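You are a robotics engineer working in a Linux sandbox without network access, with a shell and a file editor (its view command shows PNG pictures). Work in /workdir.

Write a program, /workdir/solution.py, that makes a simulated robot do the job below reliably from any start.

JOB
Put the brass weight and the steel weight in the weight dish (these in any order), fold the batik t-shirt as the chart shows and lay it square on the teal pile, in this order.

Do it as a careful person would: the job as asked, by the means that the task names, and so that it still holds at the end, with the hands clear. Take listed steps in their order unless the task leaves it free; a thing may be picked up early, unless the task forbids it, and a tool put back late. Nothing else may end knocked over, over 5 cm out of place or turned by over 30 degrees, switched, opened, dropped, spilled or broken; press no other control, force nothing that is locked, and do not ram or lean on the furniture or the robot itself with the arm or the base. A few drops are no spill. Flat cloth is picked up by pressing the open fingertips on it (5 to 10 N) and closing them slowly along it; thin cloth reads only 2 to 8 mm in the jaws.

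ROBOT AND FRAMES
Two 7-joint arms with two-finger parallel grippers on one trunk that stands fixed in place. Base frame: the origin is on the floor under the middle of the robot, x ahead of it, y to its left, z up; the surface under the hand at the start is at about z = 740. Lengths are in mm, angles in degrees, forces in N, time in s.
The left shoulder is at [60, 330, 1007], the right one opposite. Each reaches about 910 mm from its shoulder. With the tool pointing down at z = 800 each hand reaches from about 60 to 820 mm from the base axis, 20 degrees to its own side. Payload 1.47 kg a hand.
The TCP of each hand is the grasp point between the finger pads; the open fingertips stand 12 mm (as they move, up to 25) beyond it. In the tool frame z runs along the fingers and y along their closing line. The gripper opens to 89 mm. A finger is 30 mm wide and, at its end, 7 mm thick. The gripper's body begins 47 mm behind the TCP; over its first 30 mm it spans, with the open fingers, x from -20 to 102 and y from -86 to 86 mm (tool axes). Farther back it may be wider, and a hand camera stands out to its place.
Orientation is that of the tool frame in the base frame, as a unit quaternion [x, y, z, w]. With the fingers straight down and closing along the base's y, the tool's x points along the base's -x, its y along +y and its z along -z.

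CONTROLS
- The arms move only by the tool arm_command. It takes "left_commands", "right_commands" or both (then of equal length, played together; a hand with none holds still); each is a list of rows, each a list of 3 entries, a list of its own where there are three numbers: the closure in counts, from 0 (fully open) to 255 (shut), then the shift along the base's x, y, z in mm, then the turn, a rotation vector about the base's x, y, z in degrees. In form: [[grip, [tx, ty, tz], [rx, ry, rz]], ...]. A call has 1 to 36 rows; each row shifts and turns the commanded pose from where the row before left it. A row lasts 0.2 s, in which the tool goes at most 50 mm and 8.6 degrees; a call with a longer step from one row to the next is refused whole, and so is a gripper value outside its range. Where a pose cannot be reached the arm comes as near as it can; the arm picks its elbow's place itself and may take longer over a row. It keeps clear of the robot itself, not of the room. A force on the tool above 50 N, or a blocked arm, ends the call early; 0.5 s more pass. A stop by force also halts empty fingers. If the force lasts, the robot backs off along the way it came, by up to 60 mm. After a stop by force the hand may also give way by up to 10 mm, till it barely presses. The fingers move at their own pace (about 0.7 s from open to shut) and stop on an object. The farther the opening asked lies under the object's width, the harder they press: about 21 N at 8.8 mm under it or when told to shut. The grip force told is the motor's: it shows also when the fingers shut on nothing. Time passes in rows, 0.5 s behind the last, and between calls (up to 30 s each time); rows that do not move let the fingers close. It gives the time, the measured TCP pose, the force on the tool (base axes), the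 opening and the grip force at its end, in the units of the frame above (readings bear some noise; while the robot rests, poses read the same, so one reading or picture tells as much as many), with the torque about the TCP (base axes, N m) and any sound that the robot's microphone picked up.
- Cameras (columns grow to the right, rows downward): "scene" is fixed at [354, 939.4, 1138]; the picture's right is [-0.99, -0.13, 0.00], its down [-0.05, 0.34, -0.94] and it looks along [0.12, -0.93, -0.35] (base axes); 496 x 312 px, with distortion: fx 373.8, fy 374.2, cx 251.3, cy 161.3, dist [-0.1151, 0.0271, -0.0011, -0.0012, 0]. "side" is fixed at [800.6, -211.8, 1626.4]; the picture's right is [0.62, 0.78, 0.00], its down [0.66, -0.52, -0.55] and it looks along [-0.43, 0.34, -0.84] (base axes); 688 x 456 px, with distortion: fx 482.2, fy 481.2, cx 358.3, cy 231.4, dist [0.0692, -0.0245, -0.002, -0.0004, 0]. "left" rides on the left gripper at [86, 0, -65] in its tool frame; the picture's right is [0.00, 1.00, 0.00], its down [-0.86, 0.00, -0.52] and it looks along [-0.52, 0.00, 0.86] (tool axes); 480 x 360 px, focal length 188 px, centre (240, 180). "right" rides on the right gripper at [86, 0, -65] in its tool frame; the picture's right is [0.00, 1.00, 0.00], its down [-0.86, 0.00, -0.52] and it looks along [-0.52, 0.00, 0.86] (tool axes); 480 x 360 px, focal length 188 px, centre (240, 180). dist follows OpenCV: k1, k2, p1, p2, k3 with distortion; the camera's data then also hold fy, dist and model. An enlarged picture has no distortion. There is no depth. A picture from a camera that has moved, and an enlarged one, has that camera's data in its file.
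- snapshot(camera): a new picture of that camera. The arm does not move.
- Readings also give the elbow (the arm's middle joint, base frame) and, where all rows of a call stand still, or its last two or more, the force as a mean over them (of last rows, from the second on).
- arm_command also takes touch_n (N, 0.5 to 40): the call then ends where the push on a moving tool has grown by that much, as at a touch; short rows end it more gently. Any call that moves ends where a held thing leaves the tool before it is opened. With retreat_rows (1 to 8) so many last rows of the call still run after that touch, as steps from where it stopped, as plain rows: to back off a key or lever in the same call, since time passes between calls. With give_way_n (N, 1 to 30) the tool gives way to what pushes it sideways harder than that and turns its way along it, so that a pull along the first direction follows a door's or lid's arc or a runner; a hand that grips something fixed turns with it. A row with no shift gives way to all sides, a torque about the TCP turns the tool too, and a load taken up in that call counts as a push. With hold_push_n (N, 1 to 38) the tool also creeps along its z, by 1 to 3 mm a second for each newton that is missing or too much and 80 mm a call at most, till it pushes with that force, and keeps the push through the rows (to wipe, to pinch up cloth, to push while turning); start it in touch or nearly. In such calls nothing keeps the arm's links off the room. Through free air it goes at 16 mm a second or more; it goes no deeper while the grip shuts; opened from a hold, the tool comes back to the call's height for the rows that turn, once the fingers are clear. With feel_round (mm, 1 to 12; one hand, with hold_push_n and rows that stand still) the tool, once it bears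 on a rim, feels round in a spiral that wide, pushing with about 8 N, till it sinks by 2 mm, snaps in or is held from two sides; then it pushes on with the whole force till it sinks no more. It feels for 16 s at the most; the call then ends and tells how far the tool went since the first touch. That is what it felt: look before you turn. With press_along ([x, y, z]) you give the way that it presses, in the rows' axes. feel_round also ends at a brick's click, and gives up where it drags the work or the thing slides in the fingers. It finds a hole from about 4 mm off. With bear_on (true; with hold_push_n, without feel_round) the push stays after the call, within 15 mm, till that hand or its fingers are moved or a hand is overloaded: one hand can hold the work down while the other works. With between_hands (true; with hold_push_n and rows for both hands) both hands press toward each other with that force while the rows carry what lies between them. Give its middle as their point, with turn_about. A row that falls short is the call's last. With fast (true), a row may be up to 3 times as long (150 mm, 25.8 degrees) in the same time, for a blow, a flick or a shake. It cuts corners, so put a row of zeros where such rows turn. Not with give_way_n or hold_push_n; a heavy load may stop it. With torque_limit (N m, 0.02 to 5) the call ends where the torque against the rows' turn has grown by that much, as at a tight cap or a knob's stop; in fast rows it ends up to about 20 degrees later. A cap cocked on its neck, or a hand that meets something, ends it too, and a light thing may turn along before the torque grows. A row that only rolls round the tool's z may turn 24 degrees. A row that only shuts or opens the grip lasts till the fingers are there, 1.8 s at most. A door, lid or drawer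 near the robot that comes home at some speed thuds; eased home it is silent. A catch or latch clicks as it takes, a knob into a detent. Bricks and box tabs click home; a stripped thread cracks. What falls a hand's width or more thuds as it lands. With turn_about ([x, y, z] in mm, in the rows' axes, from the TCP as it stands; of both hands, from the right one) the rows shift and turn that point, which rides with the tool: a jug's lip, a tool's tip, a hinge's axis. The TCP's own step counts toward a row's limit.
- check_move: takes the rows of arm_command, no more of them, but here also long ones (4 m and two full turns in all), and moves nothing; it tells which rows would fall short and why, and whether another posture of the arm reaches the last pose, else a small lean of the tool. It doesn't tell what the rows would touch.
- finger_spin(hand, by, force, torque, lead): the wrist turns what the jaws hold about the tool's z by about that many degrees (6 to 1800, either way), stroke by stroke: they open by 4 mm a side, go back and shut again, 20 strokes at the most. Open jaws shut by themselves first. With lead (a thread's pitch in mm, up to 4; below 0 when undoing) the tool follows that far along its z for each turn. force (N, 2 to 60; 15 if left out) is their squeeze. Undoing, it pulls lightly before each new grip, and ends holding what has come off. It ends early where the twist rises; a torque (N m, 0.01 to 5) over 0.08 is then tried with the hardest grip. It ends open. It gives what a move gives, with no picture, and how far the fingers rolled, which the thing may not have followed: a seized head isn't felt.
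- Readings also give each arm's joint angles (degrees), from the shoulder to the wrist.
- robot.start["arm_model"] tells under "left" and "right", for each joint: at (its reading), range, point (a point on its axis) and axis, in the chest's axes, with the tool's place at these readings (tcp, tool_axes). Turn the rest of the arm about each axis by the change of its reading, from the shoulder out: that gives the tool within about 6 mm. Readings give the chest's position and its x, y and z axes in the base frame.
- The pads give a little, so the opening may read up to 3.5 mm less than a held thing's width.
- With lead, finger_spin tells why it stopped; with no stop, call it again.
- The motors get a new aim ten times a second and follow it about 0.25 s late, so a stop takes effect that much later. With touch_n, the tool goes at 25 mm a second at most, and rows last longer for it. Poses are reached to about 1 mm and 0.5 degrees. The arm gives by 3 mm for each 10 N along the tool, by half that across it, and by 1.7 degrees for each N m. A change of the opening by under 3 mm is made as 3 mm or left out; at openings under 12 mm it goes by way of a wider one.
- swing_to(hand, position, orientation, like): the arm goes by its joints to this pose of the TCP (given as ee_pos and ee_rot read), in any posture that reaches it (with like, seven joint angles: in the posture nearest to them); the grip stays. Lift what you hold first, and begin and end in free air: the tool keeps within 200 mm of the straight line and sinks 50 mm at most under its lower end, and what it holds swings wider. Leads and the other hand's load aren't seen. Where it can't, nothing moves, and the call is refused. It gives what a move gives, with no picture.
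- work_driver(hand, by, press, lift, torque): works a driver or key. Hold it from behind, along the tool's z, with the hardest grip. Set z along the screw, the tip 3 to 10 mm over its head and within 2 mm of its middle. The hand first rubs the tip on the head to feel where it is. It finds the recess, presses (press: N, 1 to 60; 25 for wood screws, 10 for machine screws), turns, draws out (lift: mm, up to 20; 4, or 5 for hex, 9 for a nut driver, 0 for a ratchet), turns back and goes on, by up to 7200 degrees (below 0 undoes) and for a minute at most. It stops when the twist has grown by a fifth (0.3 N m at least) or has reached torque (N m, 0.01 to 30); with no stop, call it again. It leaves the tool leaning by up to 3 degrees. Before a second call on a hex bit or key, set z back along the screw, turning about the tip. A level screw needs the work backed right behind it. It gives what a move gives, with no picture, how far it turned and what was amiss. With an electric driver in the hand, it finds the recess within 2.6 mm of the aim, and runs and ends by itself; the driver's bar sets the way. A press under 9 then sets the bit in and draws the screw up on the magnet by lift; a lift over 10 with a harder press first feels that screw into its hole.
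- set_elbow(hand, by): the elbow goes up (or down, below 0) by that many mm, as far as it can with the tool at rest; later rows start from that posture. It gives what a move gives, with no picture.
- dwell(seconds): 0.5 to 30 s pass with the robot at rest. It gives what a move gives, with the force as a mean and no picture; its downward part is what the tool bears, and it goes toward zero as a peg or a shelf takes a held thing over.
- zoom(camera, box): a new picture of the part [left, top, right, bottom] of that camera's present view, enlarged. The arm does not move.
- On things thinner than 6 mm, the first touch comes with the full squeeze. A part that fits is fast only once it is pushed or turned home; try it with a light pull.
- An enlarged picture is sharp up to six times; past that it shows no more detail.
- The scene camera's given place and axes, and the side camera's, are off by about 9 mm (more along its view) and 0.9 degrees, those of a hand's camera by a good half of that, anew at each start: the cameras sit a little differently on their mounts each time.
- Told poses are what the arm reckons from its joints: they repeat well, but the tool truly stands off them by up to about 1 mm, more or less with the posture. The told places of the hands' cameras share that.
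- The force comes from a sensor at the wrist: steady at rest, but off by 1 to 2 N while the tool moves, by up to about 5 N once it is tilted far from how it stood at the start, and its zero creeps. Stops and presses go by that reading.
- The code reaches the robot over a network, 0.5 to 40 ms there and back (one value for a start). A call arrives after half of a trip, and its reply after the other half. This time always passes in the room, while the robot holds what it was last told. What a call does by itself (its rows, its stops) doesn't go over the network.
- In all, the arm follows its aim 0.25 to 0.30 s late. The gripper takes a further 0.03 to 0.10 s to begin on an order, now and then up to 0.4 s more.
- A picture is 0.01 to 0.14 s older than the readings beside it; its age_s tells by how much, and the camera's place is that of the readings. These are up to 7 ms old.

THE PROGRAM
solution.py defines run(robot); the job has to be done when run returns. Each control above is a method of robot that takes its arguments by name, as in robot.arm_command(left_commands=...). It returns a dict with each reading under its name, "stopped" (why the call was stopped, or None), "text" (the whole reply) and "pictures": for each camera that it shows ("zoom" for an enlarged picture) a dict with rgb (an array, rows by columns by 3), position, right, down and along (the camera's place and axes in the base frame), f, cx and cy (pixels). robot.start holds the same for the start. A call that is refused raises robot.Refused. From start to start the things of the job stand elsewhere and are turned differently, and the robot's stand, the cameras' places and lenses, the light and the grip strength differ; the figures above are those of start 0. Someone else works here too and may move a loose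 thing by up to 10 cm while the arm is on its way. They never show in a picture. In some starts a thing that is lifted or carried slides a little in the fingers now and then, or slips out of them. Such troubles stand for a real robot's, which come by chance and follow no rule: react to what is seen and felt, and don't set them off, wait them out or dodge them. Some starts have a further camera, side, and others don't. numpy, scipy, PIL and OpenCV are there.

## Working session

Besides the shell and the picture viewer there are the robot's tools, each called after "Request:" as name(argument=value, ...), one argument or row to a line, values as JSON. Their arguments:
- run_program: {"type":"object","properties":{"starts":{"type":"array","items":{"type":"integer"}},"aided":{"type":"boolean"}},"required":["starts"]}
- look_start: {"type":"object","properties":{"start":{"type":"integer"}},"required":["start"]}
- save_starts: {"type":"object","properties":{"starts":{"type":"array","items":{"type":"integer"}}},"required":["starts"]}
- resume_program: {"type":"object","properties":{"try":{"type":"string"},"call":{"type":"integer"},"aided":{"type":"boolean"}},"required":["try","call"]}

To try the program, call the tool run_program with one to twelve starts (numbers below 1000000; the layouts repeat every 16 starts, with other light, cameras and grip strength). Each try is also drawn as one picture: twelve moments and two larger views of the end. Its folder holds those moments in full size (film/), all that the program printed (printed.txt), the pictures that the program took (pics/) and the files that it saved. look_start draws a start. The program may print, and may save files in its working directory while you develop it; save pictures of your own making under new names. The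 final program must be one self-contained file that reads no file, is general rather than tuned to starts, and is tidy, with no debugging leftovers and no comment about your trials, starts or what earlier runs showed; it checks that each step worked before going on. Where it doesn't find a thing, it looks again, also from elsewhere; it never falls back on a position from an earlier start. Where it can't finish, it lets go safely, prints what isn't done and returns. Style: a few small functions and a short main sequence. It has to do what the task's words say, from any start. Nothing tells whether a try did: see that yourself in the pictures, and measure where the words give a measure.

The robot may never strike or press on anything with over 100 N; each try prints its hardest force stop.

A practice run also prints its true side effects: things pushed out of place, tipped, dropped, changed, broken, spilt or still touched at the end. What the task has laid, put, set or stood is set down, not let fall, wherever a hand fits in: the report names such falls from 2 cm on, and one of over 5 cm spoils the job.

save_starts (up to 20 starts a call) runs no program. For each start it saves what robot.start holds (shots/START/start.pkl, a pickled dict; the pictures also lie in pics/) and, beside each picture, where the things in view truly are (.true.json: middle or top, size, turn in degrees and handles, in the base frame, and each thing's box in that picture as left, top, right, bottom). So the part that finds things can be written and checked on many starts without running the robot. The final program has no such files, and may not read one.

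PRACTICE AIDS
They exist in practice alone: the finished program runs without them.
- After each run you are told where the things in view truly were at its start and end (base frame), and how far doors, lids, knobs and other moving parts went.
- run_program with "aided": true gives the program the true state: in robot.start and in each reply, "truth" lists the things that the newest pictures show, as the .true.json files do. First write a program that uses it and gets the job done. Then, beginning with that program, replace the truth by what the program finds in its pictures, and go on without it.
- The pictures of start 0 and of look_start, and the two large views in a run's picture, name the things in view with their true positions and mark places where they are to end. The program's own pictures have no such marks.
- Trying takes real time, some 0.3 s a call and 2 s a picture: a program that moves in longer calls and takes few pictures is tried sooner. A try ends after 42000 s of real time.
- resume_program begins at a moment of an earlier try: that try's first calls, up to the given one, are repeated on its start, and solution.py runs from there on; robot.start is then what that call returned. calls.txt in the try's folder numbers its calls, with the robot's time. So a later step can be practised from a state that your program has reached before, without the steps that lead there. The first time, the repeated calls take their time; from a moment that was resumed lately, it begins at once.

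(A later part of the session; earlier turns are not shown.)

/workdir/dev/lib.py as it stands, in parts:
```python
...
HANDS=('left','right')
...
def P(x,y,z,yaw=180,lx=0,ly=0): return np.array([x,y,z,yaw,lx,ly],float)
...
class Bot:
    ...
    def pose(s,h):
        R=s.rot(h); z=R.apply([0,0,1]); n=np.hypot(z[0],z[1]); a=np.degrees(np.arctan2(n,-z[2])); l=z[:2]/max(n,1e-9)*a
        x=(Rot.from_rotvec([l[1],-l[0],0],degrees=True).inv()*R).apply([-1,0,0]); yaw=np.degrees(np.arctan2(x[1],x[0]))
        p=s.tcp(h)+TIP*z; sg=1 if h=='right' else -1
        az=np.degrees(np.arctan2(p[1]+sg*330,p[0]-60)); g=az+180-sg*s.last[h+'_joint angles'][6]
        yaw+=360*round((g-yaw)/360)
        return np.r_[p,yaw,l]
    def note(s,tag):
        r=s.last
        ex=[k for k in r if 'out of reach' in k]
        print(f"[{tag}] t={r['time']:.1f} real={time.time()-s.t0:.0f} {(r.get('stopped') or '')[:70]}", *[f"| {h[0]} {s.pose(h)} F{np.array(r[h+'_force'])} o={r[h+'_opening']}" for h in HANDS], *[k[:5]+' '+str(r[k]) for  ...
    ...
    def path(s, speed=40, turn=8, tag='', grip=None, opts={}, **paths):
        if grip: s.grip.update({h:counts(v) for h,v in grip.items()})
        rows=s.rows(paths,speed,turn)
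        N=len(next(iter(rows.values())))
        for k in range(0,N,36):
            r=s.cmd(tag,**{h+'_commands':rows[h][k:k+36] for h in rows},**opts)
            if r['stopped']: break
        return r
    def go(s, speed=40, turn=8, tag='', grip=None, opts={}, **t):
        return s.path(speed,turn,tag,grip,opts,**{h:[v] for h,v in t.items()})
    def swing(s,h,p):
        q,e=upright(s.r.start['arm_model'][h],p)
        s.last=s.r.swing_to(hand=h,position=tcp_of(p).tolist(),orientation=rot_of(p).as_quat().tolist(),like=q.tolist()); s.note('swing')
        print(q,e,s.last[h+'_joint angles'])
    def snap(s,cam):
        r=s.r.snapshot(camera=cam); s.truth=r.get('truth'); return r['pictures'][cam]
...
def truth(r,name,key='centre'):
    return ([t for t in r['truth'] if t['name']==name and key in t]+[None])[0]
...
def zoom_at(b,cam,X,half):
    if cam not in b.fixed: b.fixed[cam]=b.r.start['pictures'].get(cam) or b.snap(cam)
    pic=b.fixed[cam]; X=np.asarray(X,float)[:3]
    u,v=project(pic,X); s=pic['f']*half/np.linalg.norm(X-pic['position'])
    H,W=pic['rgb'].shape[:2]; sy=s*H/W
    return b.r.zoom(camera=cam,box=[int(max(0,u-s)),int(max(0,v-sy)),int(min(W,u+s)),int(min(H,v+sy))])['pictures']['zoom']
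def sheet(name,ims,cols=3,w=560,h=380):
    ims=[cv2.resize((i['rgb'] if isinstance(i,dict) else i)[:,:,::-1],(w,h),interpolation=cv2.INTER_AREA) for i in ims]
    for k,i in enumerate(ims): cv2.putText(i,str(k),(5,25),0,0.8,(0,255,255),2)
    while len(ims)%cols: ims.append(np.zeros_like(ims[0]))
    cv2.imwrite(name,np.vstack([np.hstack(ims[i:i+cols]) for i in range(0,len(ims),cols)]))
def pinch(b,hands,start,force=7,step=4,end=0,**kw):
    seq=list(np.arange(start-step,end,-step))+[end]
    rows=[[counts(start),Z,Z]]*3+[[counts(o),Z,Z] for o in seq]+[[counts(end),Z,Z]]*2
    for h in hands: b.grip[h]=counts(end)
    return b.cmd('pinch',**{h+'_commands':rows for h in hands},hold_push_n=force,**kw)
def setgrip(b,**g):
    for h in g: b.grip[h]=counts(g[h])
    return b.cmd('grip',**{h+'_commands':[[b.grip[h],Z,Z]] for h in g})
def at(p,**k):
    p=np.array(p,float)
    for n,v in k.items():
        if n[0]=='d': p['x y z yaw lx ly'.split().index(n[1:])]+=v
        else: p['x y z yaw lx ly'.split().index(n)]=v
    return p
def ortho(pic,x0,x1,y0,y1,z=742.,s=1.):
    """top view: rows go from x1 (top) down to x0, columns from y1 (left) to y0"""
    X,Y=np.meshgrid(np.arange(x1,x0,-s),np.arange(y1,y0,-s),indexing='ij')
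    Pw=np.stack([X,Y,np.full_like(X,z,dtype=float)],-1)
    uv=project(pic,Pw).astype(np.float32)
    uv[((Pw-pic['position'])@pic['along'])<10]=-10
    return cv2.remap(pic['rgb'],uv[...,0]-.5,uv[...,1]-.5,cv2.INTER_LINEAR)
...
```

View /workdir/pics/v.png

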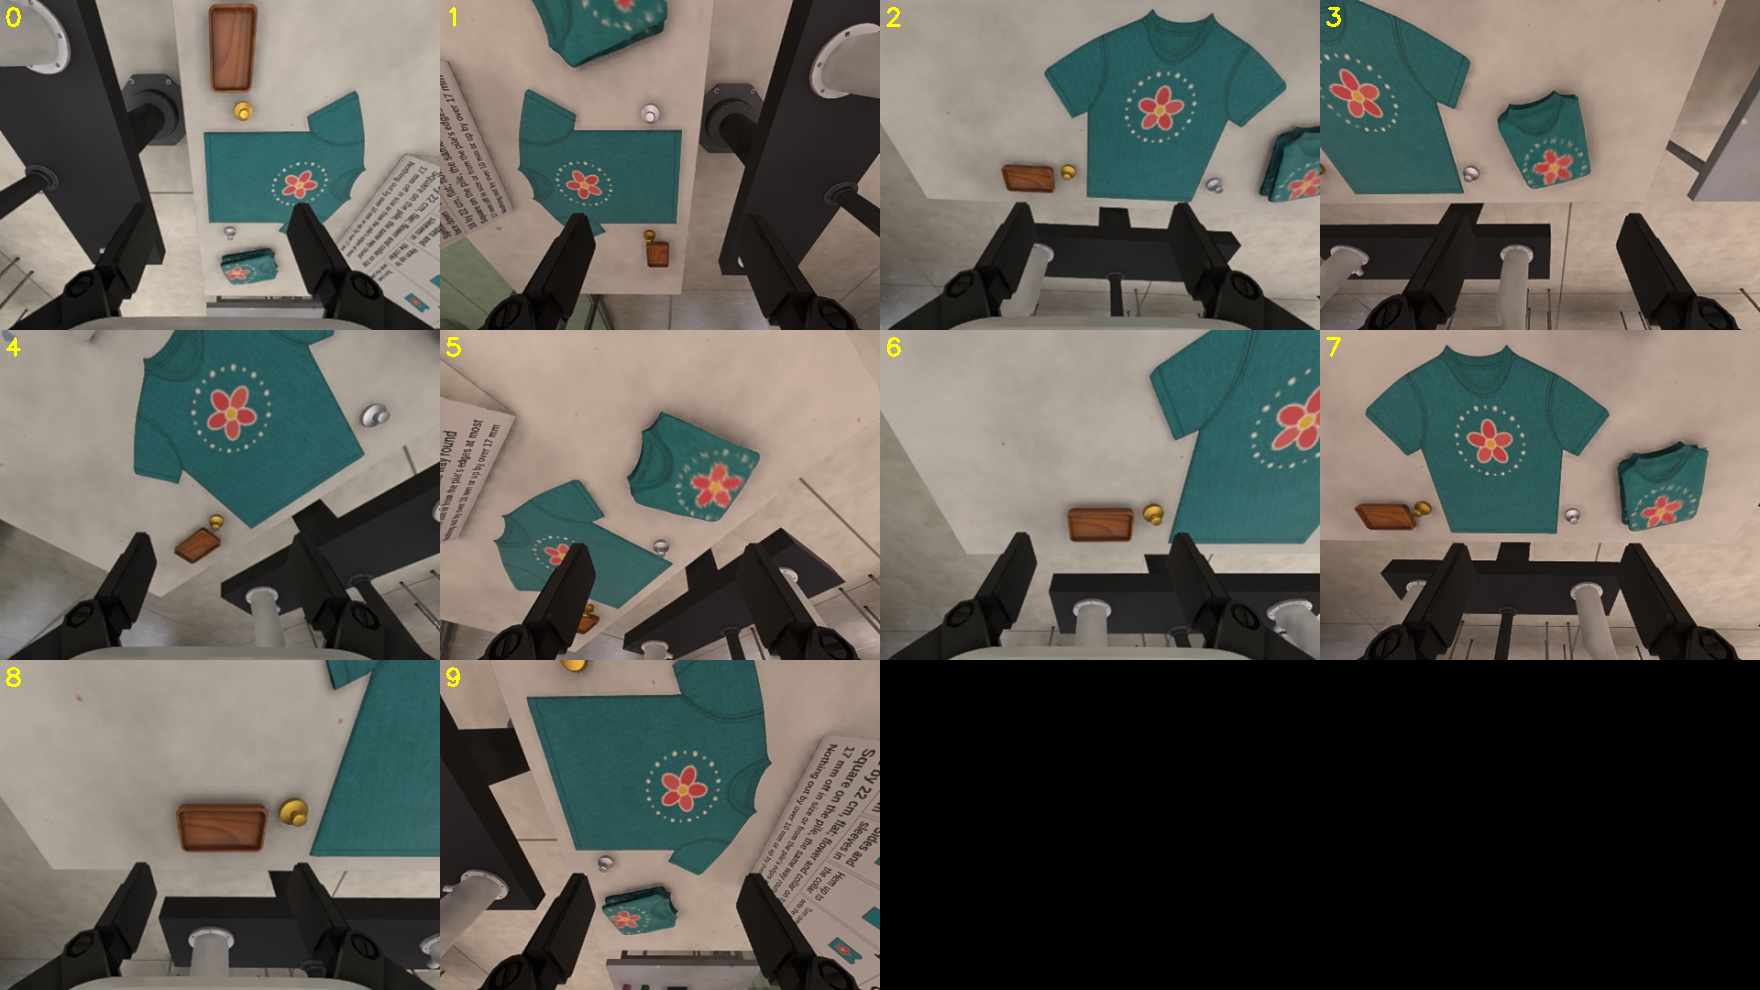

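View /workdir/pics/v2.png

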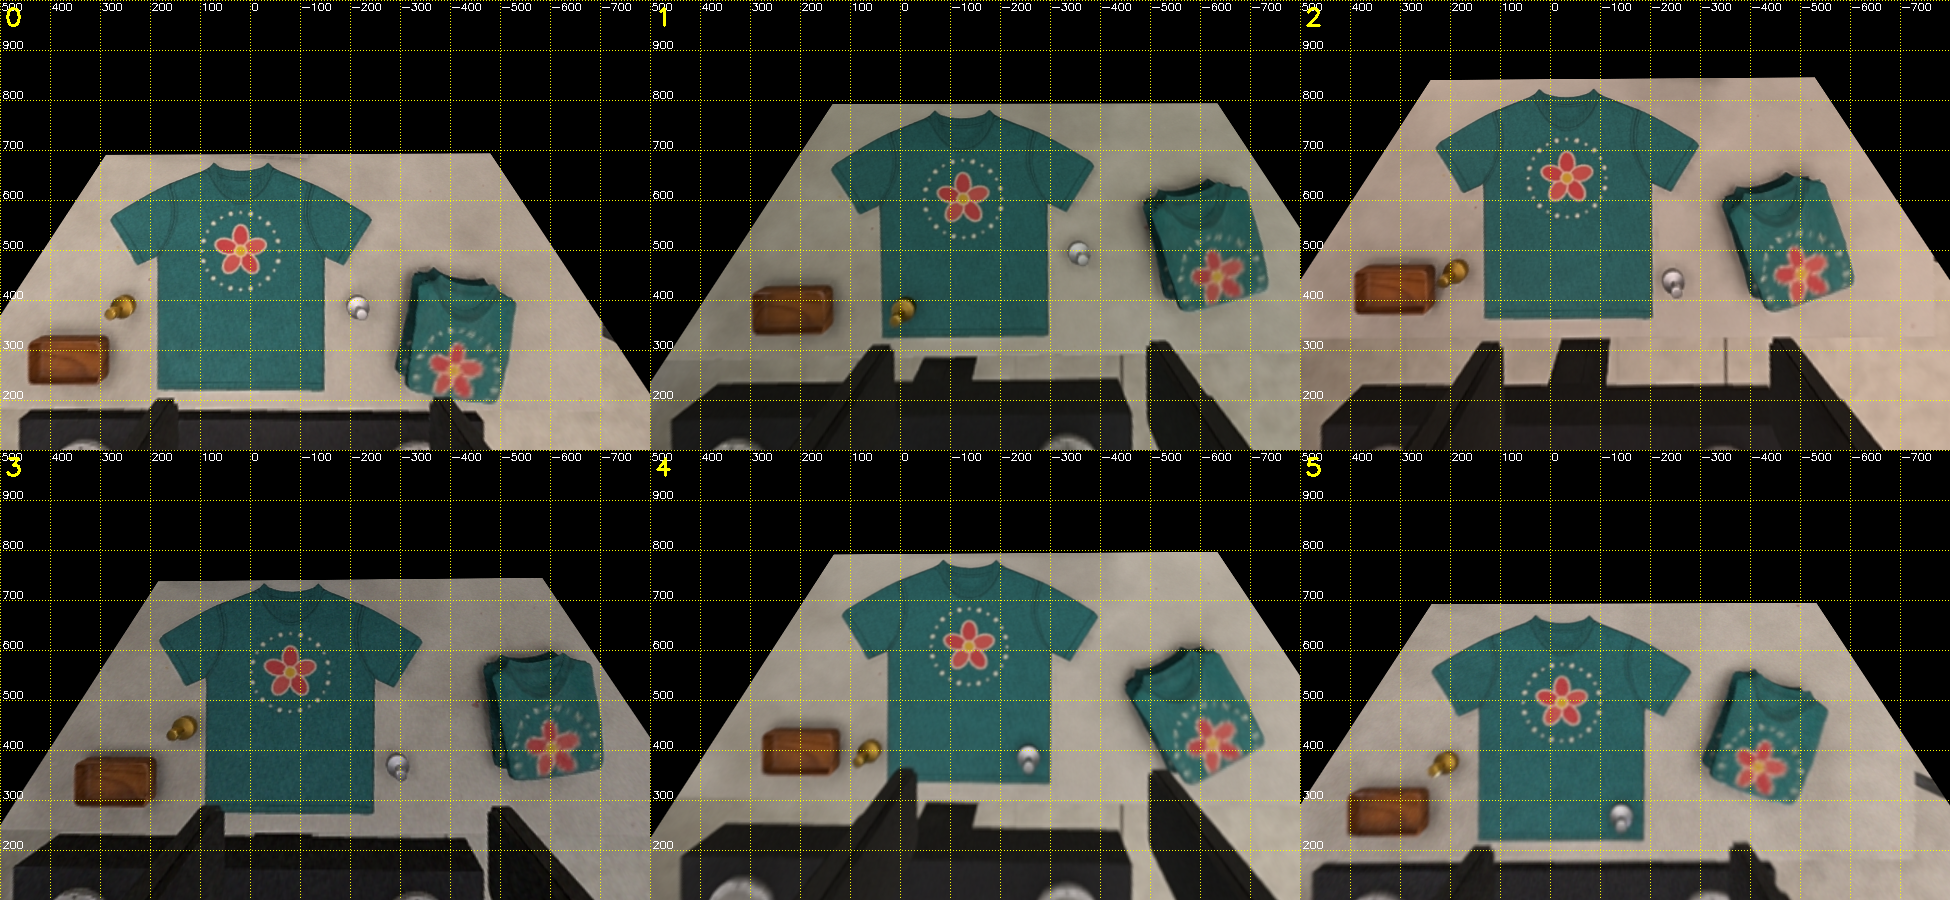

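```bash
cd /workdir; cat >> dev/lib.py <<'EOF'
def start_no(): 
    import re; return int(re.findall(r'start(\d+)',os.getcwd())[-1])
def quiet():
    import sys; sys.stdout=open('log.txt','a',buffering=1)
def reach(h,p): return np.hypot(p[0]-60,p[1]-(330 if h=='left' else -330))
def weights(b):
    S=b.r.start; d=np.array(truth(S,'weight dish','top')['top'])
    park={'left':P(380,330,980,180),'right':P(380,-330,980,180)}
    for h in HANDS: b.swing(h,park[h])
    for name,dy in (('brass weight',29),('steel weight',-29)):
        for k in range(4):
            b.snap('scene'); t=truth({'truth':b.truth},name) or truth(S,name); w=np.array(t['centre'])
            g=d+[0,dy,0]
            h=min(HANDS,key=lambda h:max(reach(h,w),reach(h,g)))
            p=P(w[0],w[1],w[2]-3,180)
            b.path(**{h:[at(p,z=850),p]},grip={h:45})
            setgrip(b,**{h:0})
            r=b.go(**{h:at(p,z=830)},speed=15)
            if r[h+'_opening']<10: continue
            q=P(g[0],g[1],766,180)
            r=b.path(**{h:[at(q,z=830),q]},speed=30)
            if r[h+'_opening']<10: continue
            b.go(**{h:at(q,z=754)},speed=3,opts=dict(touch_n=3))
            setgrip(b,**{h:32})
            b.path(**{h:[at(q,z=850),at(park[h],z=900)]})
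            break
def look(b,h='right',c=(450,-30)):
    o='left' if h=='right' else 'right'; s=1 if o=='left' else -1
    b.go(**{h:P(c[0]+60,c[1]-s*60,1050,180),o:P(400,s*400,980,180)},grip={h:89})
    return b.snap(h)
EOF
cat > solution.py <<'EOF'
import sys; sys.path.insert(0,'/workdir/dev')
from lib import *
# pinch direction, opening, inset from the hem, half spacing, closing step, release height, release lean
V=[('x',44,15,130,15,10,0),('x',44,15,130,44,45,0),('x',30,10,130,10,10,0),('x',30,10,130,30,45,0),
   ('x',30,5,130,10,25,0),('x',30,10,100,10,25,-35),('y',44,12,130,15,10,0),('y',30,12,130,10,45,0),
   ('y',30,5,130,10,25,0),('y',30,12,156,10,25,0),('x',22,6,145,8,25,15),('y',30,5,100,30,25,-35)]
def run(robot):
    quiet(); b=Bot(robot); S=robot.start
    kind,op,ins,half,step,rel,lean=V[start_no()//16]; print(V[start_no()//16])
    weights(b)
    c=np.array(truth(S,'batik t-shirt')['own_corners']); hx=c[:2,0].mean(); yc=c[:2,1].mean()
    yl,yr=(270,90) if kind=='x' else (180,180)
    def both(x,z,lx=0,d=0): return dict(left=P(x,yc+half-d,z,yl,lx),right=P(x,yc-half+d,z,yr,lx))
    def seq(*a): return {h:[p[h] for p in a] for h in HANDS}
    ims=[]
    b.path(**seq(both(hx+ins,830),both(hx+ins,746)),grip={'left':op,'right':op})
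    pinch(b,HANDS,op,step=step)
    ims+=[b.snap('left')]
    d=3 if kind=='x' else 3
    b.path(**seq(both(hx+ins+10,790,0,d),both(hx+150,1000,0,d),both(hx+150,1215,0,d)),speed=35)
    b.go(**both(hx+0,1215,0,d),speed=25)
    ims+=[b.snap('scene')]
    x0=hx-20
    b.path(**seq(both(x0,1190,0,d),both(x0+60,1150,0,d),both(x0+200,1020,0,d)),speed=25)
    ims+=[b.snap('scene')]
    b.path(**seq(both(x0+430-rel*.5,742+rel,lean,d)),speed=30)
    e=b.pose('left')
    ims+=[zoom_at(b,'scene',e,130)]
    setgrip(b,left=40,right=40)
    ims+=[zoom_at(b,'scene',e,130)]
    b.go(**both(x0+430,850,0,d))
    b.r.dwell(seconds=.5)
    ims+=[look(b,'right',(hx+230,yc))]
    print(truth({'truth':b.truth},'batik t-shirt'))
    b.last=b.r.dwell(seconds=2); b.note('dwell')
    pickle.dump(ims,open('ims.pkl','wb'))
EOF
```

```text
(no output)
```

Request:
run_program(
  starts=[0,16,32,48,64,80,96,112,128,144,160,176],
  aided=true,
)

```text
start 0: the program ran to its end; ended at 68 s after 43 calls; force stops 0; side effects: none; picture: runs/008_start0/film.png
truly, at the start (base frame, mm): brass weight middle [390.0, 250.0, 758.0], turned -77.0 degrees; weight dish top [290.0, 350.0, 745.0], turned -90.0 degrees; steel weight middle [391.0, -211.0, 758.0], turned -109.0 degrees; batik t-shirt middle [456.0, 20.0, 742.0], its own corners (two of the hem, then the upper outer ends) [[224.0, 187.0, 742.0], [225.0, -146.0, 744.0], [571.0, -232.0, 743.0], [571.0, 273.0, 743.0]], the middle of its top edge [659.0, 20.0, 742.0], 100% lying open; weight dish middle [290.0, 350.0, 751.0], turned -90.0 degrees; folding chart middle [793.0, 91.0, 873.0], turned -94.0 degrees; folded batik t-shirt middle [345.0, -390.0, 771.0], turned -100.0 degrees; folded batik t-shirt middle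 [355.0, -393.0, 750.0], turned -103.0 degrees
truly, at the end (base frame, mm): brass weight middle [291.0, 379.0, 763.0], turned -78.0 degrees; weight dish top [290.0, 350.0, 745.0], turned -90.0 degrees; steel weight middle [391.0, -211.0, 758.0], turned -109.0 degrees; batik t-shirt middle [448.0, 20.0, 746.0], its own corners (two of the hem, then the upper outer ends) [[622.0, 177.0, 763.0], [619.0, -132.0, 753.0], [320.0, -165.0, 758.0], [325.0, 206.0, 753.0]], the middle of its top edge [249.0, 18.0, 743.0], 86% lying open; weight dish middle [290.0, 350.0, 751.0], turned -90.0 degrees; folding chart middle [793.0, 91.0, 873.0], turned -94.0 degrees

start 16: the program ran to its end; ended at 70 s after 43 calls; force stops 0; side effects: none; picture: runs/008_start16/film.png
truly, at the start (base frame, mm): brass weight middle [390.0, 250.0, 758.0], turned -77.0 degrees; weight dish top [290.0, 350.0, 745.0], turned -90.0 degrees; steel weight middle [391.0, -211.0, 758.0], turned -109.0 degrees; batik t-shirt middle [456.0, 20.0, 742.0], its own corners (two of the hem, then the upper outer ends) [[224.0, 187.0, 742.0], [225.0, -146.0, 744.0], [571.0, -232.0, 743.0], [571.0, 273.0, 743.0]], the middle of its top edge [659.0, 20.0, 742.0], 100% lying open; weight dish middle [290.0, 350.0, 751.0], turned -90.0 degrees; folding chart middle [793.0, 91.0, 873.0], turned -94.0 degrees; folded batik t-shirt middle [345.0, -390.0, 771.0], turned -100.0 degrees; folded batik t-shirt middle [355.0, -393.0, 750.0], turned -103.0 degrees
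truly, at the end (base frame, mm): brass weight middle [289.0, 379.0, 763.0], turned -77.0 degrees; weight dish top [290.0, 350.0, 745.0], turned -90.0 degrees; steel weight middle [391.0, -211.0, 758.0], turned -109.0 degrees; batik t-shirt middle [442.0, 17.0, 746.0], its own corners (two of the hem, then the upper outer ends) [[596.0, 180.0, 755.0], [591.0, -132.0, 756.0], [323.0, -175.0, 753.0], [332.0, 199.0, 741.0]], the middle of its top edge [242.0, 12.0, 742.0], 83% lying open; weight dish middle [290.0, 350.0, 751.0], turned -90.0 degrees; folding chart middle [793.0, 91.0, 873.0], turned -94.0 degrees

start 32: the program ran to its end; ended at 62 s after 43 calls; force stops 0; side effects: none; picture: runs/008_start32/film.png
truly, at the start (base frame, mm): brass weight middle [390.0, 250.0, 758.0], turned -77.0 degrees; weight dish top [290.0, 350.0, 745.0], turned -90.0 degrees; steel weight middle [391.0, -211.0, 758.0], turned -109.0 degrees; batik t-shirt middle [456.0, 20.0, 742.0], its own corners (two of the hem, then the upper outer ends) [[224.0, 187.0, 742.0], [225.0, -146.0, 744.0], [571.0, -232.0, 743.0], [571.0, 273.0, 743.0]], the middle of its top edge [659.0, 20.0, 742.0], 100% lying open; weight dish middle [290.0, 350.0, 751.0], turned -90.0 degrees; folding chart middle [793.0, 91.0, 873.0], turned -94.0 degrees; folded batik t-shirt middle [345.0, -390.0, 771.0], turned -100.0 degrees; folded batik t-shirt middle [355.0, -393.0, 750.0], turned -103.0 degrees
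truly, at the end (base frame, mm): brass weight middle [292.0, 379.0, 763.0], turned -77.0 degrees; weight dish top [290.0, 350.0, 745.0], turned -90.0 degrees; steel weight middle [391.0, -211.0, 758.0], turned -109.0 degrees; batik t-shirt middle [430.0, 17.0, 746.0], its own corners (two of the hem, then the upper outer ends) [[649.0, 178.0, 752.0], [660.0, -122.0, 755.0], [328.0, -186.0, 741.0], [325.0, 194.0, 741.0]], the middle of its top edge [227.0, 11.0, 744.0], 90% lying open; weight dish middle [290.0, 350.0, 751.0], turned -90.0 degrees; folding chart middle [793.0, 91.0, 873.0], turned -94.0 degrees

start 48: the program ran to its end; ended at 61 s after 43 calls; force stops 0; side effects: none; picture: runs/008_start48/film.png
truly, at the start (base frame, mm): brass weight middle [390.0, 250.0, 758.0], turned -77.0 degrees; weight dish top [290.0, 350.0, 745.0], turned -90.0 degrees; steel weight middle [391.0, -211.0, 758.0], turned -109.0 degrees; batik t-shirt middle [456.0, 20.0, 742.0], its own corners (two of the hem, then the upper outer ends) [[224.0, 187.0, 742.0], [225.0, -146.0, 744.0], [571.0, -232.0, 743.0], [571.0, 273.0, 743.0]], the middle of its top edge [659.0, 20.0, 742.0], 100% lying open; weight dish middle [290.0, 350.0, 751.0], turned -90.0 degrees; folded batik t-shirt middle [345.0, -390.0, 771.0], turned -100.0 degrees; folded batik t-shirt middle [355.0, -393.0, 750.0], turned -103.0 degrees; folding chart middle [793.0, 91.0, 873.0], turned -94.0 degrees
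truly, at the end (base frame, mm): brass weight middle [291.0, 380.0, 763.0], turned -77.0 degrees; weight dish top [290.0, 350.0, 745.0], turned -90.0 degrees; steel weight middle [391.0, -211.0, 758.0], turned -109.0 degrees; batik t-shirt middle [422.0, 13.0, 747.0], its own corners (two of the hem, then the upper outer ends) [[643.0, 161.0, 750.0], [650.0, -131.0, 754.0], [335.0, -167.0, 741.0], [327.0, 193.0, 741.0]], the middle of its top edge [217.0, 12.0, 746.0], 88% lying open; weight dish middle [290.0, 350.0, 751.0], turned -90.0 degrees; folding chart middle [793.0, 91.0, 873.0], turned -94.0 degrees

start 64: the program ran to its end; ended at 65 s after 43 calls; force stops 0; side effects: none; picture: runs/008_start64/film.png
truly, at the start (base frame, mm): brass weight middle [390.0, 250.0, 758.0], turned -77.0 degrees; weight dish top [290.0, 350.0, 745.0], turned -90.0 degrees; steel weight middle [391.0, -211.0, 758.0], turned -109.0 degrees; batik t-shirt middle [456.0, 20.0, 742.0], its own corners (two of the hem, then the upper outer ends) [[224.0, 186.0, 742.0], [225.0, -146.0, 744.0], [571.0, -232.0, 743.0], [571.0, 272.0, 743.0]], the middle of its top edge [659.0, 20.0, 742.0], 100% lying open; weight dish middle [290.0, 350.0, 751.0], turned -90.0 degrees; folded batik t-shirt middle [345.0, -390.0, 771.0], turned -100.0 degrees; folded batik t-shirt middle [355.0, -393.0, 750.0], turned -103.0 degrees
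truly, at the end (base frame, mm): brass weight middle [291.0, 380.0, 763.0], turned -78.0 degrees; weight dish top [290.0, 350.0, 745.0], turned -90.0 degrees; steel weight middle [391.0, -211.0, 758.0], turned -109.0 degrees; batik t-shirt middle [411.0, 10.0, 748.0], its own corners (two of the hem, then the upper outer ends) [[628.0, 158.0, 754.0], [631.0, -118.0, 763.0], [337.0, -180.0, 741.0], [322.0, 159.0, 741.0]], the middle of its top edge [201.0, 11.0, 745.0], 83% lying open; weight dish middle [290.0, 350.0, 751.0], turned -90.0 degrees; folding chart middle [793.0, 91.0, 873.0], turned -94.0 degrees

start 80: the program ran to its end; ended at 66 s after 43 calls; force stops 0; side effects: none; picture: runs/008_start80/film.png
truly, at the start (base frame, mm): brass weight middle [390.0, 250.0, 758.0], turned -77.0 degrees; weight dish top [290.0, 350.0, 745.0], turned -90.0 degrees; steel weight middle [391.0, -211.0, 758.0], turned -109.0 degrees; batik t-shirt middle [456.0, 20.0, 742.0], its own corners (two of the hem, then the upper outer ends) [[224.0, 187.0, 742.0], [225.0, -146.0, 744.0], [571.0, -232.0, 743.0], [571.0, 273.0, 743.0]], the middle of its top edge [659.0, 20.0, 742.0], 100% lying open; weight dish middle [290.0, 350.0, 751.0], turned -90.0 degrees; folding chart middle [793.0, 91.0, 873.0], turned -94.0 degrees; folded batik t-shirt middle [345.0, -390.0, 771.0], turned -100.0 degrees; folded batik t-shirt middle [355.0, -393.0, 750.0], turned -103.0 degrees
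truly, at the end (base frame, mm): brass weight middle [291.0, 379.0, 763.0], turned -77.0 degrees; weight dish top [290.0, 350.0, 745.0], turned -90.0 degrees; steel weight middle [391.0, -211.0, 758.0], turned -109.0 degrees; batik t-shirt middle [420.0, 10.0, 749.0], its own corners (two of the hem, then the upper outer ends) [[601.0, 118.0, 783.0], [565.0, -133.0, 752.0], [313.0, -164.0, 744.0], [329.0, 160.0, 741.0]], the middle of its top edge [228.0, -4.0, 742.0], 71% lying open; weight dish middle [290.0, 350.0, 751.0], turned -90.0 degrees; folding chart middle [793.0, 91.0, 873.0], turned -94.0 degrees

start 96: the program ran to its end; ended at 61 s after 43 calls; force stops 0; side effects: none; picture: runs/008_start96/film.png
truly, at the start (base frame, mm): brass weight middle [390.0, 250.0, 758.0], turned -77.0 degrees; weight dish top [290.0, 350.0, 745.0], turned -90.0 degrees; steel weight middle [391.0, -211.0, 758.0], turned -109.0 degrees; batik t-shirt middle [456.0, 20.0, 742.0], its own corners (two of the hem, then the upper outer ends) [[224.0, 187.0, 742.0], [225.0, -146.0, 744.0], [571.0, -232.0, 743.0], [571.0, 273.0, 743.0]], the middle of its top edge [659.0, 20.0, 742.0], 100% lying open; weight dish middle [290.0, 350.0, 751.0], turned -90.0 degrees; folding chart middle [793.0, 91.0, 873.0], turned -94.0 degrees; folded batik t-shirt middle [345.0, -390.0, 771.0], turned -100.0 degrees; folded batik t-shirt middle [355.0, -393.0, 750.0], turned -103.0 degrees
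truly, at the end (base frame, mm): brass weight middle [291.0, 379.0, 763.0], turned -78.0 degrees; weight dish top [290.0, 350.0, 745.0], turned -90.0 degrees; steel weight middle [391.0, -211.0, 758.0], turned -109.0 degrees; batik t-shirt middle [481.0, 25.0, 747.0], its own corners (two of the hem, then the upper outer ends) [[614.0, 176.0, 750.0], [614.0, -124.0, 752.0], [359.0, -158.0, 752.0], [377.0, 196.0, 741.0]], the middle of its top edge [283.0, 21.0, 745.0], 78% lying open; weight dish middle [290.0, 350.0, 751.0], turned -90.0 degrees; folding chart middle [793.0, 91.0, 873.0], turned -94.0 degrees

start 112: the program ran to its end; ended at 63 s after 43 calls; force stops 0; side effects: none; picture: runs/008_start112/film.png
truly, at the start (base frame, mm): brass weight middle [390.0, 250.0, 758.0], turned -77.0 degrees; weight dish top [290.0, 350.0, 745.0], turned -90.0 degrees; steel weight middle [391.0, -211.0, 758.0], turned -109.0 degrees; batik t-shirt middle [456.0, 20.0, 742.0], its own corners (two of the hem, then the upper outer ends) [[224.0, 186.0, 742.0], [225.0, -146.0, 744.0], [571.0, -232.0, 743.0], [571.0, 272.0, 743.0]], the middle of its top edge [659.0, 20.0, 742.0], 100% lying open; weight dish middle [290.0, 350.0, 751.0], turned -90.0 degrees; folded batik t-shirt middle [345.0, -390.0, 771.0], turned -100.0 degrees; folded batik t-shirt middle [355.0, -393.0, 750.0], turned -103.0 degrees
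truly, at the end (base frame, mm): brass weight middle [292.0, 378.0, 763.0], turned -77.0 degrees; weight dish top [290.0, 350.0, 745.0], turned -90.0 degrees; steel weight middle [391.0, -211.0, 758.0], turned -109.0 degrees; batik t-shirt middle [480.0, 17.0, 746.0], its own corners (two of the hem, then the upper outer ends) [[598.0, 173.0, 747.0], [592.0, -124.0, 751.0], [362.0, -171.0, 755.0], [374.0, 195.0, 743.0]], the middle of its top edge [284.0, 20.0, 742.0], 79% lying open; weight dish middle [290.0, 350.0, 751.0], turned -90.0 degrees; folding chart middle [793.0, 91.0, 873.0], turned -94.0 degrees

start 128: the program ran to its end; ended at 62 s after 43 calls; force stops 0; side effects: none; picture: runs/008_start128/film.png
truly, at the start (base frame, mm): brass weight middle [390.0, 250.0, 758.0], turned -77.0 degrees; weight dish top [290.0, 350.0, 745.0], turned -90.0 degrees; steel weight middle [391.0, -211.0, 758.0], turned -109.0 degrees; batik t-shirt middle [456.0, 20.0, 742.0], its own corners (two of the hem, then the upper outer ends) [[224.0, 187.0, 742.0], [225.0, -146.0, 744.0], [571.0, -232.0, 743.0], [571.0, 273.0, 743.0]], the middle of its top edge [659.0, 20.0, 742.0], 100% lying open; weight dish middle [290.0, 350.0, 751.0], turned -90.0 degrees; folded batik t-shirt middle [345.0, -390.0, 771.0], turned -100.0 degrees; folded batik t-shirt middle [355.0, -393.0, 750.0], turned -103.0 degrees; folding chart middle [793.0, 91.0, 873.0], turned -94.0 degrees
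truly, at the end (base frame, mm): brass weight middle [291.0, 379.0, 763.0], turned -77.0 degrees; weight dish top [290.0, 350.0, 745.0], turned -90.0 degrees; steel weight middle [391.0, -211.0, 758.0], turned -109.0 degrees; batik t-shirt middle [467.0, 22.0, 747.0], its own corners (two of the hem, then the upper outer ends) [[613.0, 153.0, 748.0], [621.0, -132.0, 759.0], [366.0, -148.0, 741.0], [364.0, 185.0, 741.0]], the middle of its top edge [266.0, 24.0, 743.0], 81% lying open; weight dish middle [290.0, 350.0, 751.0], turned -90.0 degrees; folding chart middle [793.0, 91.0, 873.0], turned -94.0 degrees

start 144: the program ran to its end; ended at 64 s after 43 calls; force stops 0; side effects: none; picture: runs/008_start144/film.png
truly, at the start (base frame, mm): brass weight middle [390.0, 250.0, 758.0], turned -77.0 degrees; weight dish top [290.0, 350.0, 745.0], turned -90.0 degrees; steel weight middle [391.0, -211.0, 758.0], turned -109.0 degrees; batik t-shirt middle [456.0, 20.0, 742.0], its own corners (two of the hem, then the upper outer ends) [[224.0, 187.0, 742.0], [225.0, -146.0, 744.0], [571.0, -232.0, 743.0], [571.0, 273.0, 743.0]], the middle of its top edge [659.0, 20.0, 742.0], 100% lying open; weight dish middle [290.0, 350.0, 751.0], turned -90.0 degrees; folding chart middle [793.0, 91.0, 873.0], turned -94.0 degrees; folded batik t-shirt middle [345.0, -390.0, 771.0], turned -100.0 degrees; folded batik t-shirt middle [355.0, -393.0, 750.0], turned -103.0 degrees
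truly, at the end (base frame, mm): brass weight middle [291.0, 379.0, 763.0], turned -77.0 degrees; weight dish top [290.0, 350.0, 745.0], turned -90.0 degrees; steel weight middle [391.0, -211.0, 758.0], turned -109.0 degrees; batik t-shirt middle [484.0, 23.0, 748.0], its own corners (two of the hem, then the upper outer ends) [[613.0, 174.0, 763.0], [610.0, -136.0, 754.0], [347.0, -150.0, 759.0], [366.0, 210.0, 741.0]], the middle of its top edge [299.0, 25.0, 743.0], 76% lying open; weight dish middle [290.0, 350.0, 751.0], turned -90.0 degrees; folding chart middle [793.0, 91.0, 873.0], turned -94.0 degrees

start 160: the program ran to its end; ended at 74 s after 47 calls; force stops 0; side effects: none; picture: runs/008_start160/film.png
truly, at the start (base frame, mm): brass weight middle [390.0, 250.0, 758.0], turned -77.0 degrees; weight dish top [290.0, 350.0, 745.0], turned -90.0 degrees; steel weight middle [391.0, -211.0, 758.0], turned -109.0 degrees; batik t-shirt middle [456.0, 20.0, 742.0], its own corners (two of the hem, then the upper outer ends) [[224.0, 187.0, 742.0], [225.0, -146.0, 744.0], [571.0, -232.0, 743.0], [571.0, 273.0, 743.0]], the middle of its top edge [659.0, 20.0, 742.0], 100% lying open; weight dish middle [290.0, 350.0, 751.0], turned -90.0 degrees; folded batik t-shirt middle [345.0, -390.0, 771.0], turned -100.0 degrees; folding chart middle [793.0, 91.0, 873.0], turned -94.0 degrees; folded batik t-shirt middle [355.0, -393.0, 750.0], turned -103.0 degrees
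truly, at the end (base frame, mm): brass weight middle [290.0, 379.0, 763.0], turned -85.0 degrees; weight dish top [290.0, 350.0, 745.0], turned -90.0 degrees; steel weight middle [391.0, -211.0, 758.0], turned -109.0 degrees; batik t-shirt middle [412.0, 11.0, 746.0], its own corners (two of the hem, then the upper outer ends) [[634.0, 179.0, 750.0], [639.0, -143.0, 748.0], [316.0, -165.0, 741.0], [337.0, 188.0, 742.0]], the middle of its top edge [214.0, 8.0, 747.0], 87% lying open; weight dish middle [290.0, 350.0, 751.0], turned -90.0 degrees; folding chart middle [793.0, 91.0, 873.0], turned -94.0 degrees

start 176: the program ran to its end; ended at 62 s after 43 calls; force stops 0; side effects: none; picture: runs/008_start176/film.png
truly, at the start (base frame, mm): brass weight middle [390.0, 250.0, 758.0], turned -77.0 degrees; weight dish top [290.0, 350.0, 745.0], turned -90.0 degrees; steel weight middle [391.0, -211.0, 758.0], turned -109.0 degrees; batik t-shirt middle [456.0, 20.0, 742.0], its own corners (two of the hem, then the upper outer ends) [[224.0, 187.0, 742.0], [225.0, -146.0, 744.0], [571.0, -232.0, 743.0], [571.0, 273.0, 743.0]], the middle of its top edge [659.0, 20.0, 742.0], 100% lying open; weight dish middle [290.0, 350.0, 751.0], turned -90.0 degrees; folded batik t-shirt middle [345.0, -390.0, 771.0], turned -100.0 degrees; folding chart middle [793.0, 91.0, 873.0], turned -94.0 degrees; folded batik t-shirt middle [355.0, -393.0, 750.0], turned -103.0 degrees
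truly, at the end (base frame, mm): brass weight middle [292.0, 379.0, 763.0], turned -78.0 degrees; weight dish top [290.0, 350.0, 745.0], turned -90.0 degrees; steel weight middle [391.0, -211.0, 758.0], turned -109.0 degrees; batik t-shirt middle [447.0, -1.0, 751.0], its own corners (two of the hem, then the upper outer ends) [[572.0, 88.0, 744.0], [564.0, -92.0, 760.0], [362.0, -130.0, 741.0], [329.0, 147.0, 741.0]], the middle of its top edge [255.0, -40.0, 744.0], 61% lying open; weight dish middle [290.0, 350.0, 751.0], turned -90.0 degrees; folding chart middle [797.0, 90.0, 873.0], turned -94.0 degrees
```

```bash
cd /workdir; cut -c1-230 runs/008_start32/log.txt | sed 's/  */ /g' | sed -n '1,100p' | grep -v "^\[ *[-0-9]"; python3 - <<'EOF'
import sys; sys.path.insert(0,'/workdir/dev')
from lib import *
ims=[];o=[]
for k in range(12):
    d=pickle.load(open(f'/workdir/runs/008_start{k*16}/ims.pkl','rb'))
    o.append(ortho(d[-1],150,720,-310,350,s=1.4))
    if k in (0,2,7): ims+=d[:5]
sheet('/workdir/pics/v.png',o,cols=4,w=470,h=407)
sheet('/workdir/pics/v2.png',ims,cols=5,w=396,h=270)
EOF
```

```text
('x', 30, 10, 130, 10, 10, 0)
[swing] t=3.7 real=10 | l [379.6 329.7 979.9 179.9 0.1 -0. ] F[0.3 0. 0.3] o=88.7 | r [460.6 -46. 989.2 360. 0. 0. ] F[-0.2 0.1 0.2] o=88.7
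[swing] t=7.3 real=21 | l [379.6 329.7 979.8 179.9 0.1 -0. ] F[ 0.3 -0.1 0.2] o=88.7 | r [ 379.6 -329.8 979.8 180. 0.2 -0.1] F[-0.1 0.2 -0.2] o=88.7
[] t=9.3 real=30 | l [389.8 249.6 755. 180. -0.3 0.1] F[-0.3 0.1 0. ] o=44.9 | r [ 379.9 -329.5 979.9 180.1 0.2 -0.1] F[-0.3 0.2 -0.4] o=88.7
[grip] t=10.6 real=35 | l [389.4 249.9 754.9 180. -0.3 0.1] F[ 0.1 -0.3 0.1] o=20.4 | r [ 379.9 -329.5 979.9 180.1 0.2 -0.1] F[-0.2 0.2 -0.5] o=88.7
[] t=12.4 real=43 | l [390.9 250.3 829.6 180. 0. 0. ] F[ 0.2 0.2 -1.7] o=20.4 | r [ 379.9 -329.5 979.9 180.1 0.1 -0.1] F[-0.1 0.3 -0.4] o=88.7
[] t=14.8 real=54 | l [289.2 378.8 766.6 180. 0.1 -0.1] F[ 0. -0.1 -2. ] o=20.4 | r [ 379.8 -329.6 979.9 180.1 0.2 -0.1] F[ 0. 0. -0.4] o=88.7
[] t=16.3 real=61 stopped in row 5 (left hand): the force on the tool changed by as much | l [290.8 379.1 759.6 180. 0. -0.1] F[ 0.1 -0.2 -1.6] o=20.4 | r [ 379.9 -329.5 979.9 180.1 0.2 -0.1] F[-0.5 0.2 -0.2] o=88.7
[grip] t=17.3 real=64 | l [290.9 379.1 759.7 180. 0.1 -0.1] F[ 0. -0.2 0.4] o=32.5 | r [ 379.9 -329.5 979.9 180.1 0.2 -0.1] F[-0.3 0.1 -0.3] o=88.7
[] t=19.1 real=70 | l [380.2 329.7 899.5 180. -0.1 0. ] F[-0.4 -0.5 0.2] o=32.5 | r [ 379.8 -329.6 979.8 180.1 0.2 -0.1] F[-0.5 0.2 0.2] o=88.7
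[] t=22.5 real=83 | l [ 391.4 -201. 850.9 180. 0. 0.2] F[-0.1 -0.6 0.4] o=45.2 | r [ 379.9 -329.6 979.9 180.1 0.2 -0.1] F[-0.4 0.1 -0.3] o=88.7 left row 14 (row 14: the arm would meet the other arm; short by 
[grip] t=23.7 real=88 | l [ 390.5 -200.4 851.6 179.9 0.2 0.2] F[ 0. -0.1 -0.2] o=0.0 | r [ 379.9 -329.5 979.9 180.1 0.2 -0.1] F[-0.7 0.4 0. ] o=88.7
[] t=24.5 real=92 | l [ 391.3 -202.1 849.6 179.9 0.2 0.2] F[-0.1 0.3 0.3] o=0.0 | r [ 379.9 -329.6 979.9 180.1 0.2 -0.1] F[-0.5 0.2 0. ] o=88.7 left row 1 (row 1: the arm would meet the other arm; short by 9.0
[] t=25.9 real=98 | l [ 391.2 -201.9 849.5 179.9 0.2 0.2] F[-0.3 0.2 0.5] o=44.4 | r [ 379.9 -329.5 979.9 180.1 0.2 -0.1] F[-0.4 0.2 -0.2] o=88.7 left row 1 (row 1: the arm would meet the other arm; short by 9.
[grip] t=27.0 real=103 | l [ 391.2 -201.9 849.4 179.9 0.2 0.2] F[-0.4 0.1 0.4] o=0.0 | r [ 379.9 -329.5 979.9 180.1 0.2 -0.1] F[-0.3 0.1 0.1] o=88.7
[] t=27.8 real=106 | l [ 391.2 -201.9 849.4 179.9 0.2 0.2] F[-0.3 0.1 0.4] o=0.0 | r [ 379.9 -329.5 979.9 180.1 0.2 -0.1] F[-0.4 0.4 0. ] o=88.7 left row 1 (row 1: the arm would meet the other arm; short by 11
[] t=28.6 real=110 | l [ 391.1 -202. 849.4 179.9 0.2 0.2] F[-0.4 0.1 0.4] o=44.9 | r [ 379.9 -329.5 979.9 180.1 0.2 -0.1] F[-0.4 0.1 -0.1] o=88.7 left row 1 (row 1: the arm would meet the other arm; short by 9
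[grip] t=29.8 real=114 | l [ 391.1 -202. 849.5 179.9 0.2 0.2] F[-0.2 0.2 0.4] o=0.0 | r [ 379.9 -329.5 979.9 180.1 0.2 -0.1] F[-0.6 0.2 0. ] o=88.7
[] t=30.6 real=117 | l [ 391.2 -201.9 849.5 179.9 0.2 0.2] F[-0.3 0.2 0.4] o=0.0 | r [ 379.9 -329.5 979.9 180.1 0.2 -0.1] F[-0.6 0. -0.1] o=88.7 left row 1 (row 1: the arm would meet the other arm; short by 11
[] t=31.4 real=120 | l [ 391.1 -202. 849.5 179.9 0.2 0.2] F[-0.4 0.1 0.4] o=44.9 | r [ 379.9 -329.5 979.9 180.1 0.2 -0.1] F[-0.5 0. -0.2] o=88.7 left row 1 (row 1: the arm would meet the other arm; short by 9
[grip] t=33.0 real=126 | l [ 391.2 -201.9 849.5 179.9 0.2 0.2] F[-0.4 0.1 0.3] o=0.0 | r [ 379.9 -329.5 979.9 180.1 0.2 -0.1] F[-0.5 0.1 -0.3] o=88.7
[] t=33.8 real=128 | l [ 391.1 -202. 849.4 179.9 0.2 0.2] F[-0.4 0.2 0.5] o=0.0 | r [ 379.9 -329.5 979.9 180.1 0.2 -0.1] F[-0.5 0.2 -0.5] o=88.7 left row 1 (row 1: the arm would meet the other arm; short by 11
[] t=37.4 real=154 | l [234.7 151.7 745.5 270.4 0. 0. ] F[-0.4 -0.4 0. ] o=29.9 | r [ 233.8 -109.5 745.1 89.8 -0.2 -0.1] F[-0.6 0. -0.2] o=29.9
[pinch] t=40.3 real=331 | l [236.6 149.2 741.7 270.3 0.3 -0.3] F[ 0.7 -0.6 6. ] o=2.4 | r [ 236. -108.6 741.7 90.2 0.6 0.4] F[0.4 1.3 5.6] o=3.6
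[] t=44.4 real=559 | l [ 371.8 150.2 1212.2 270. -0.2 0.4] F[ 0.1 -0.2 0.1] o=2.4 | r [ 372.9 -108.2 1212.7 89.9 -0.6 -0.2] F[-0.5 0.3 -0.6] o=3.6
[] t=46.3 real=664 | l [ 224.5 146.6 1215.4 270. 0.2 -0.2] F[0.2 0. 0.1] o=2.4 | r [ 223.9 -106. 1214.2 90. -0.2 -0.2] F[-0.4 0.3 -0.4] o=3.6
[] t=49.5 real=876 | l [ 405. 147.4 1020.6 270. -0.2 0. ] F[-0.3 0.1 0.4] o=2.4 | r [ 404.4 -105.7 1021.1 89.8 0.2 0.2] F[-0.6 0.2 -0.7] o=3.6
[] t=52.7 real=1084 | l [629.3 147.3 750.6 270. -0.2 0. ] F[-0.3 -0.6 -0.1] o=2.4 | r [ 629.7 -107.8 751.6 89.8 -0.3 -0.2] F[-0.7 0.1 -0.2] o=3.6
[grip] t=54.0 real=1152 | l [629.2 147.2 750.9 270. -0.2 0. ] F[-0.3 -0.5 0.3] o=40.5 | r [ 629.5 -107.9 751.7 89.8 -0.3 -0.2] F[-0.6 -0.3 -0.1] o=40.5
[] t=55.2 real=1206 | l [634.2 147.3 850.8 270. 0. -0.2] F[-0.9 -0.1 -0.1] o=40.5 | r [ 634.5 -106.8 850.3 89.9 0.2 -0. ] F[-0.8 0.1 -1. ] o=40.5
[] t=59.4 real=1246 | l [399.4 400.1 979.5 179.8 0.1 -0.5] F[0.7 0.2 0.4] o=40.5 | r [ 514.2 -38.8 1050.3 180.3 0. 0. ] F[-0.5 0. -0.3] o=88.7
{'name': 'batik t-shirt', 'centre': [430.0, 17.0, 746.0], 'corners': [[304.0, 197.0, 750.0], [330.0, -197.0, 753.0], [663.0, -121.0, 744.0], [649.0, 184.0, 742.0]], 'top_z': 781.0, 'own_corners': [[649.0, 178.0, 752.0], [660.0, -1
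[dwell] t=61.9 real=1259 | l [399.8 399.7 979.3 179.9 -0. -0.3] F[0.1 0.1 0.1] o=40.5 | r [ 515.3 -39.2 1049.6 180.2 0. 0. ] F[-0.5 0.1 -0.3] o=88.7
```

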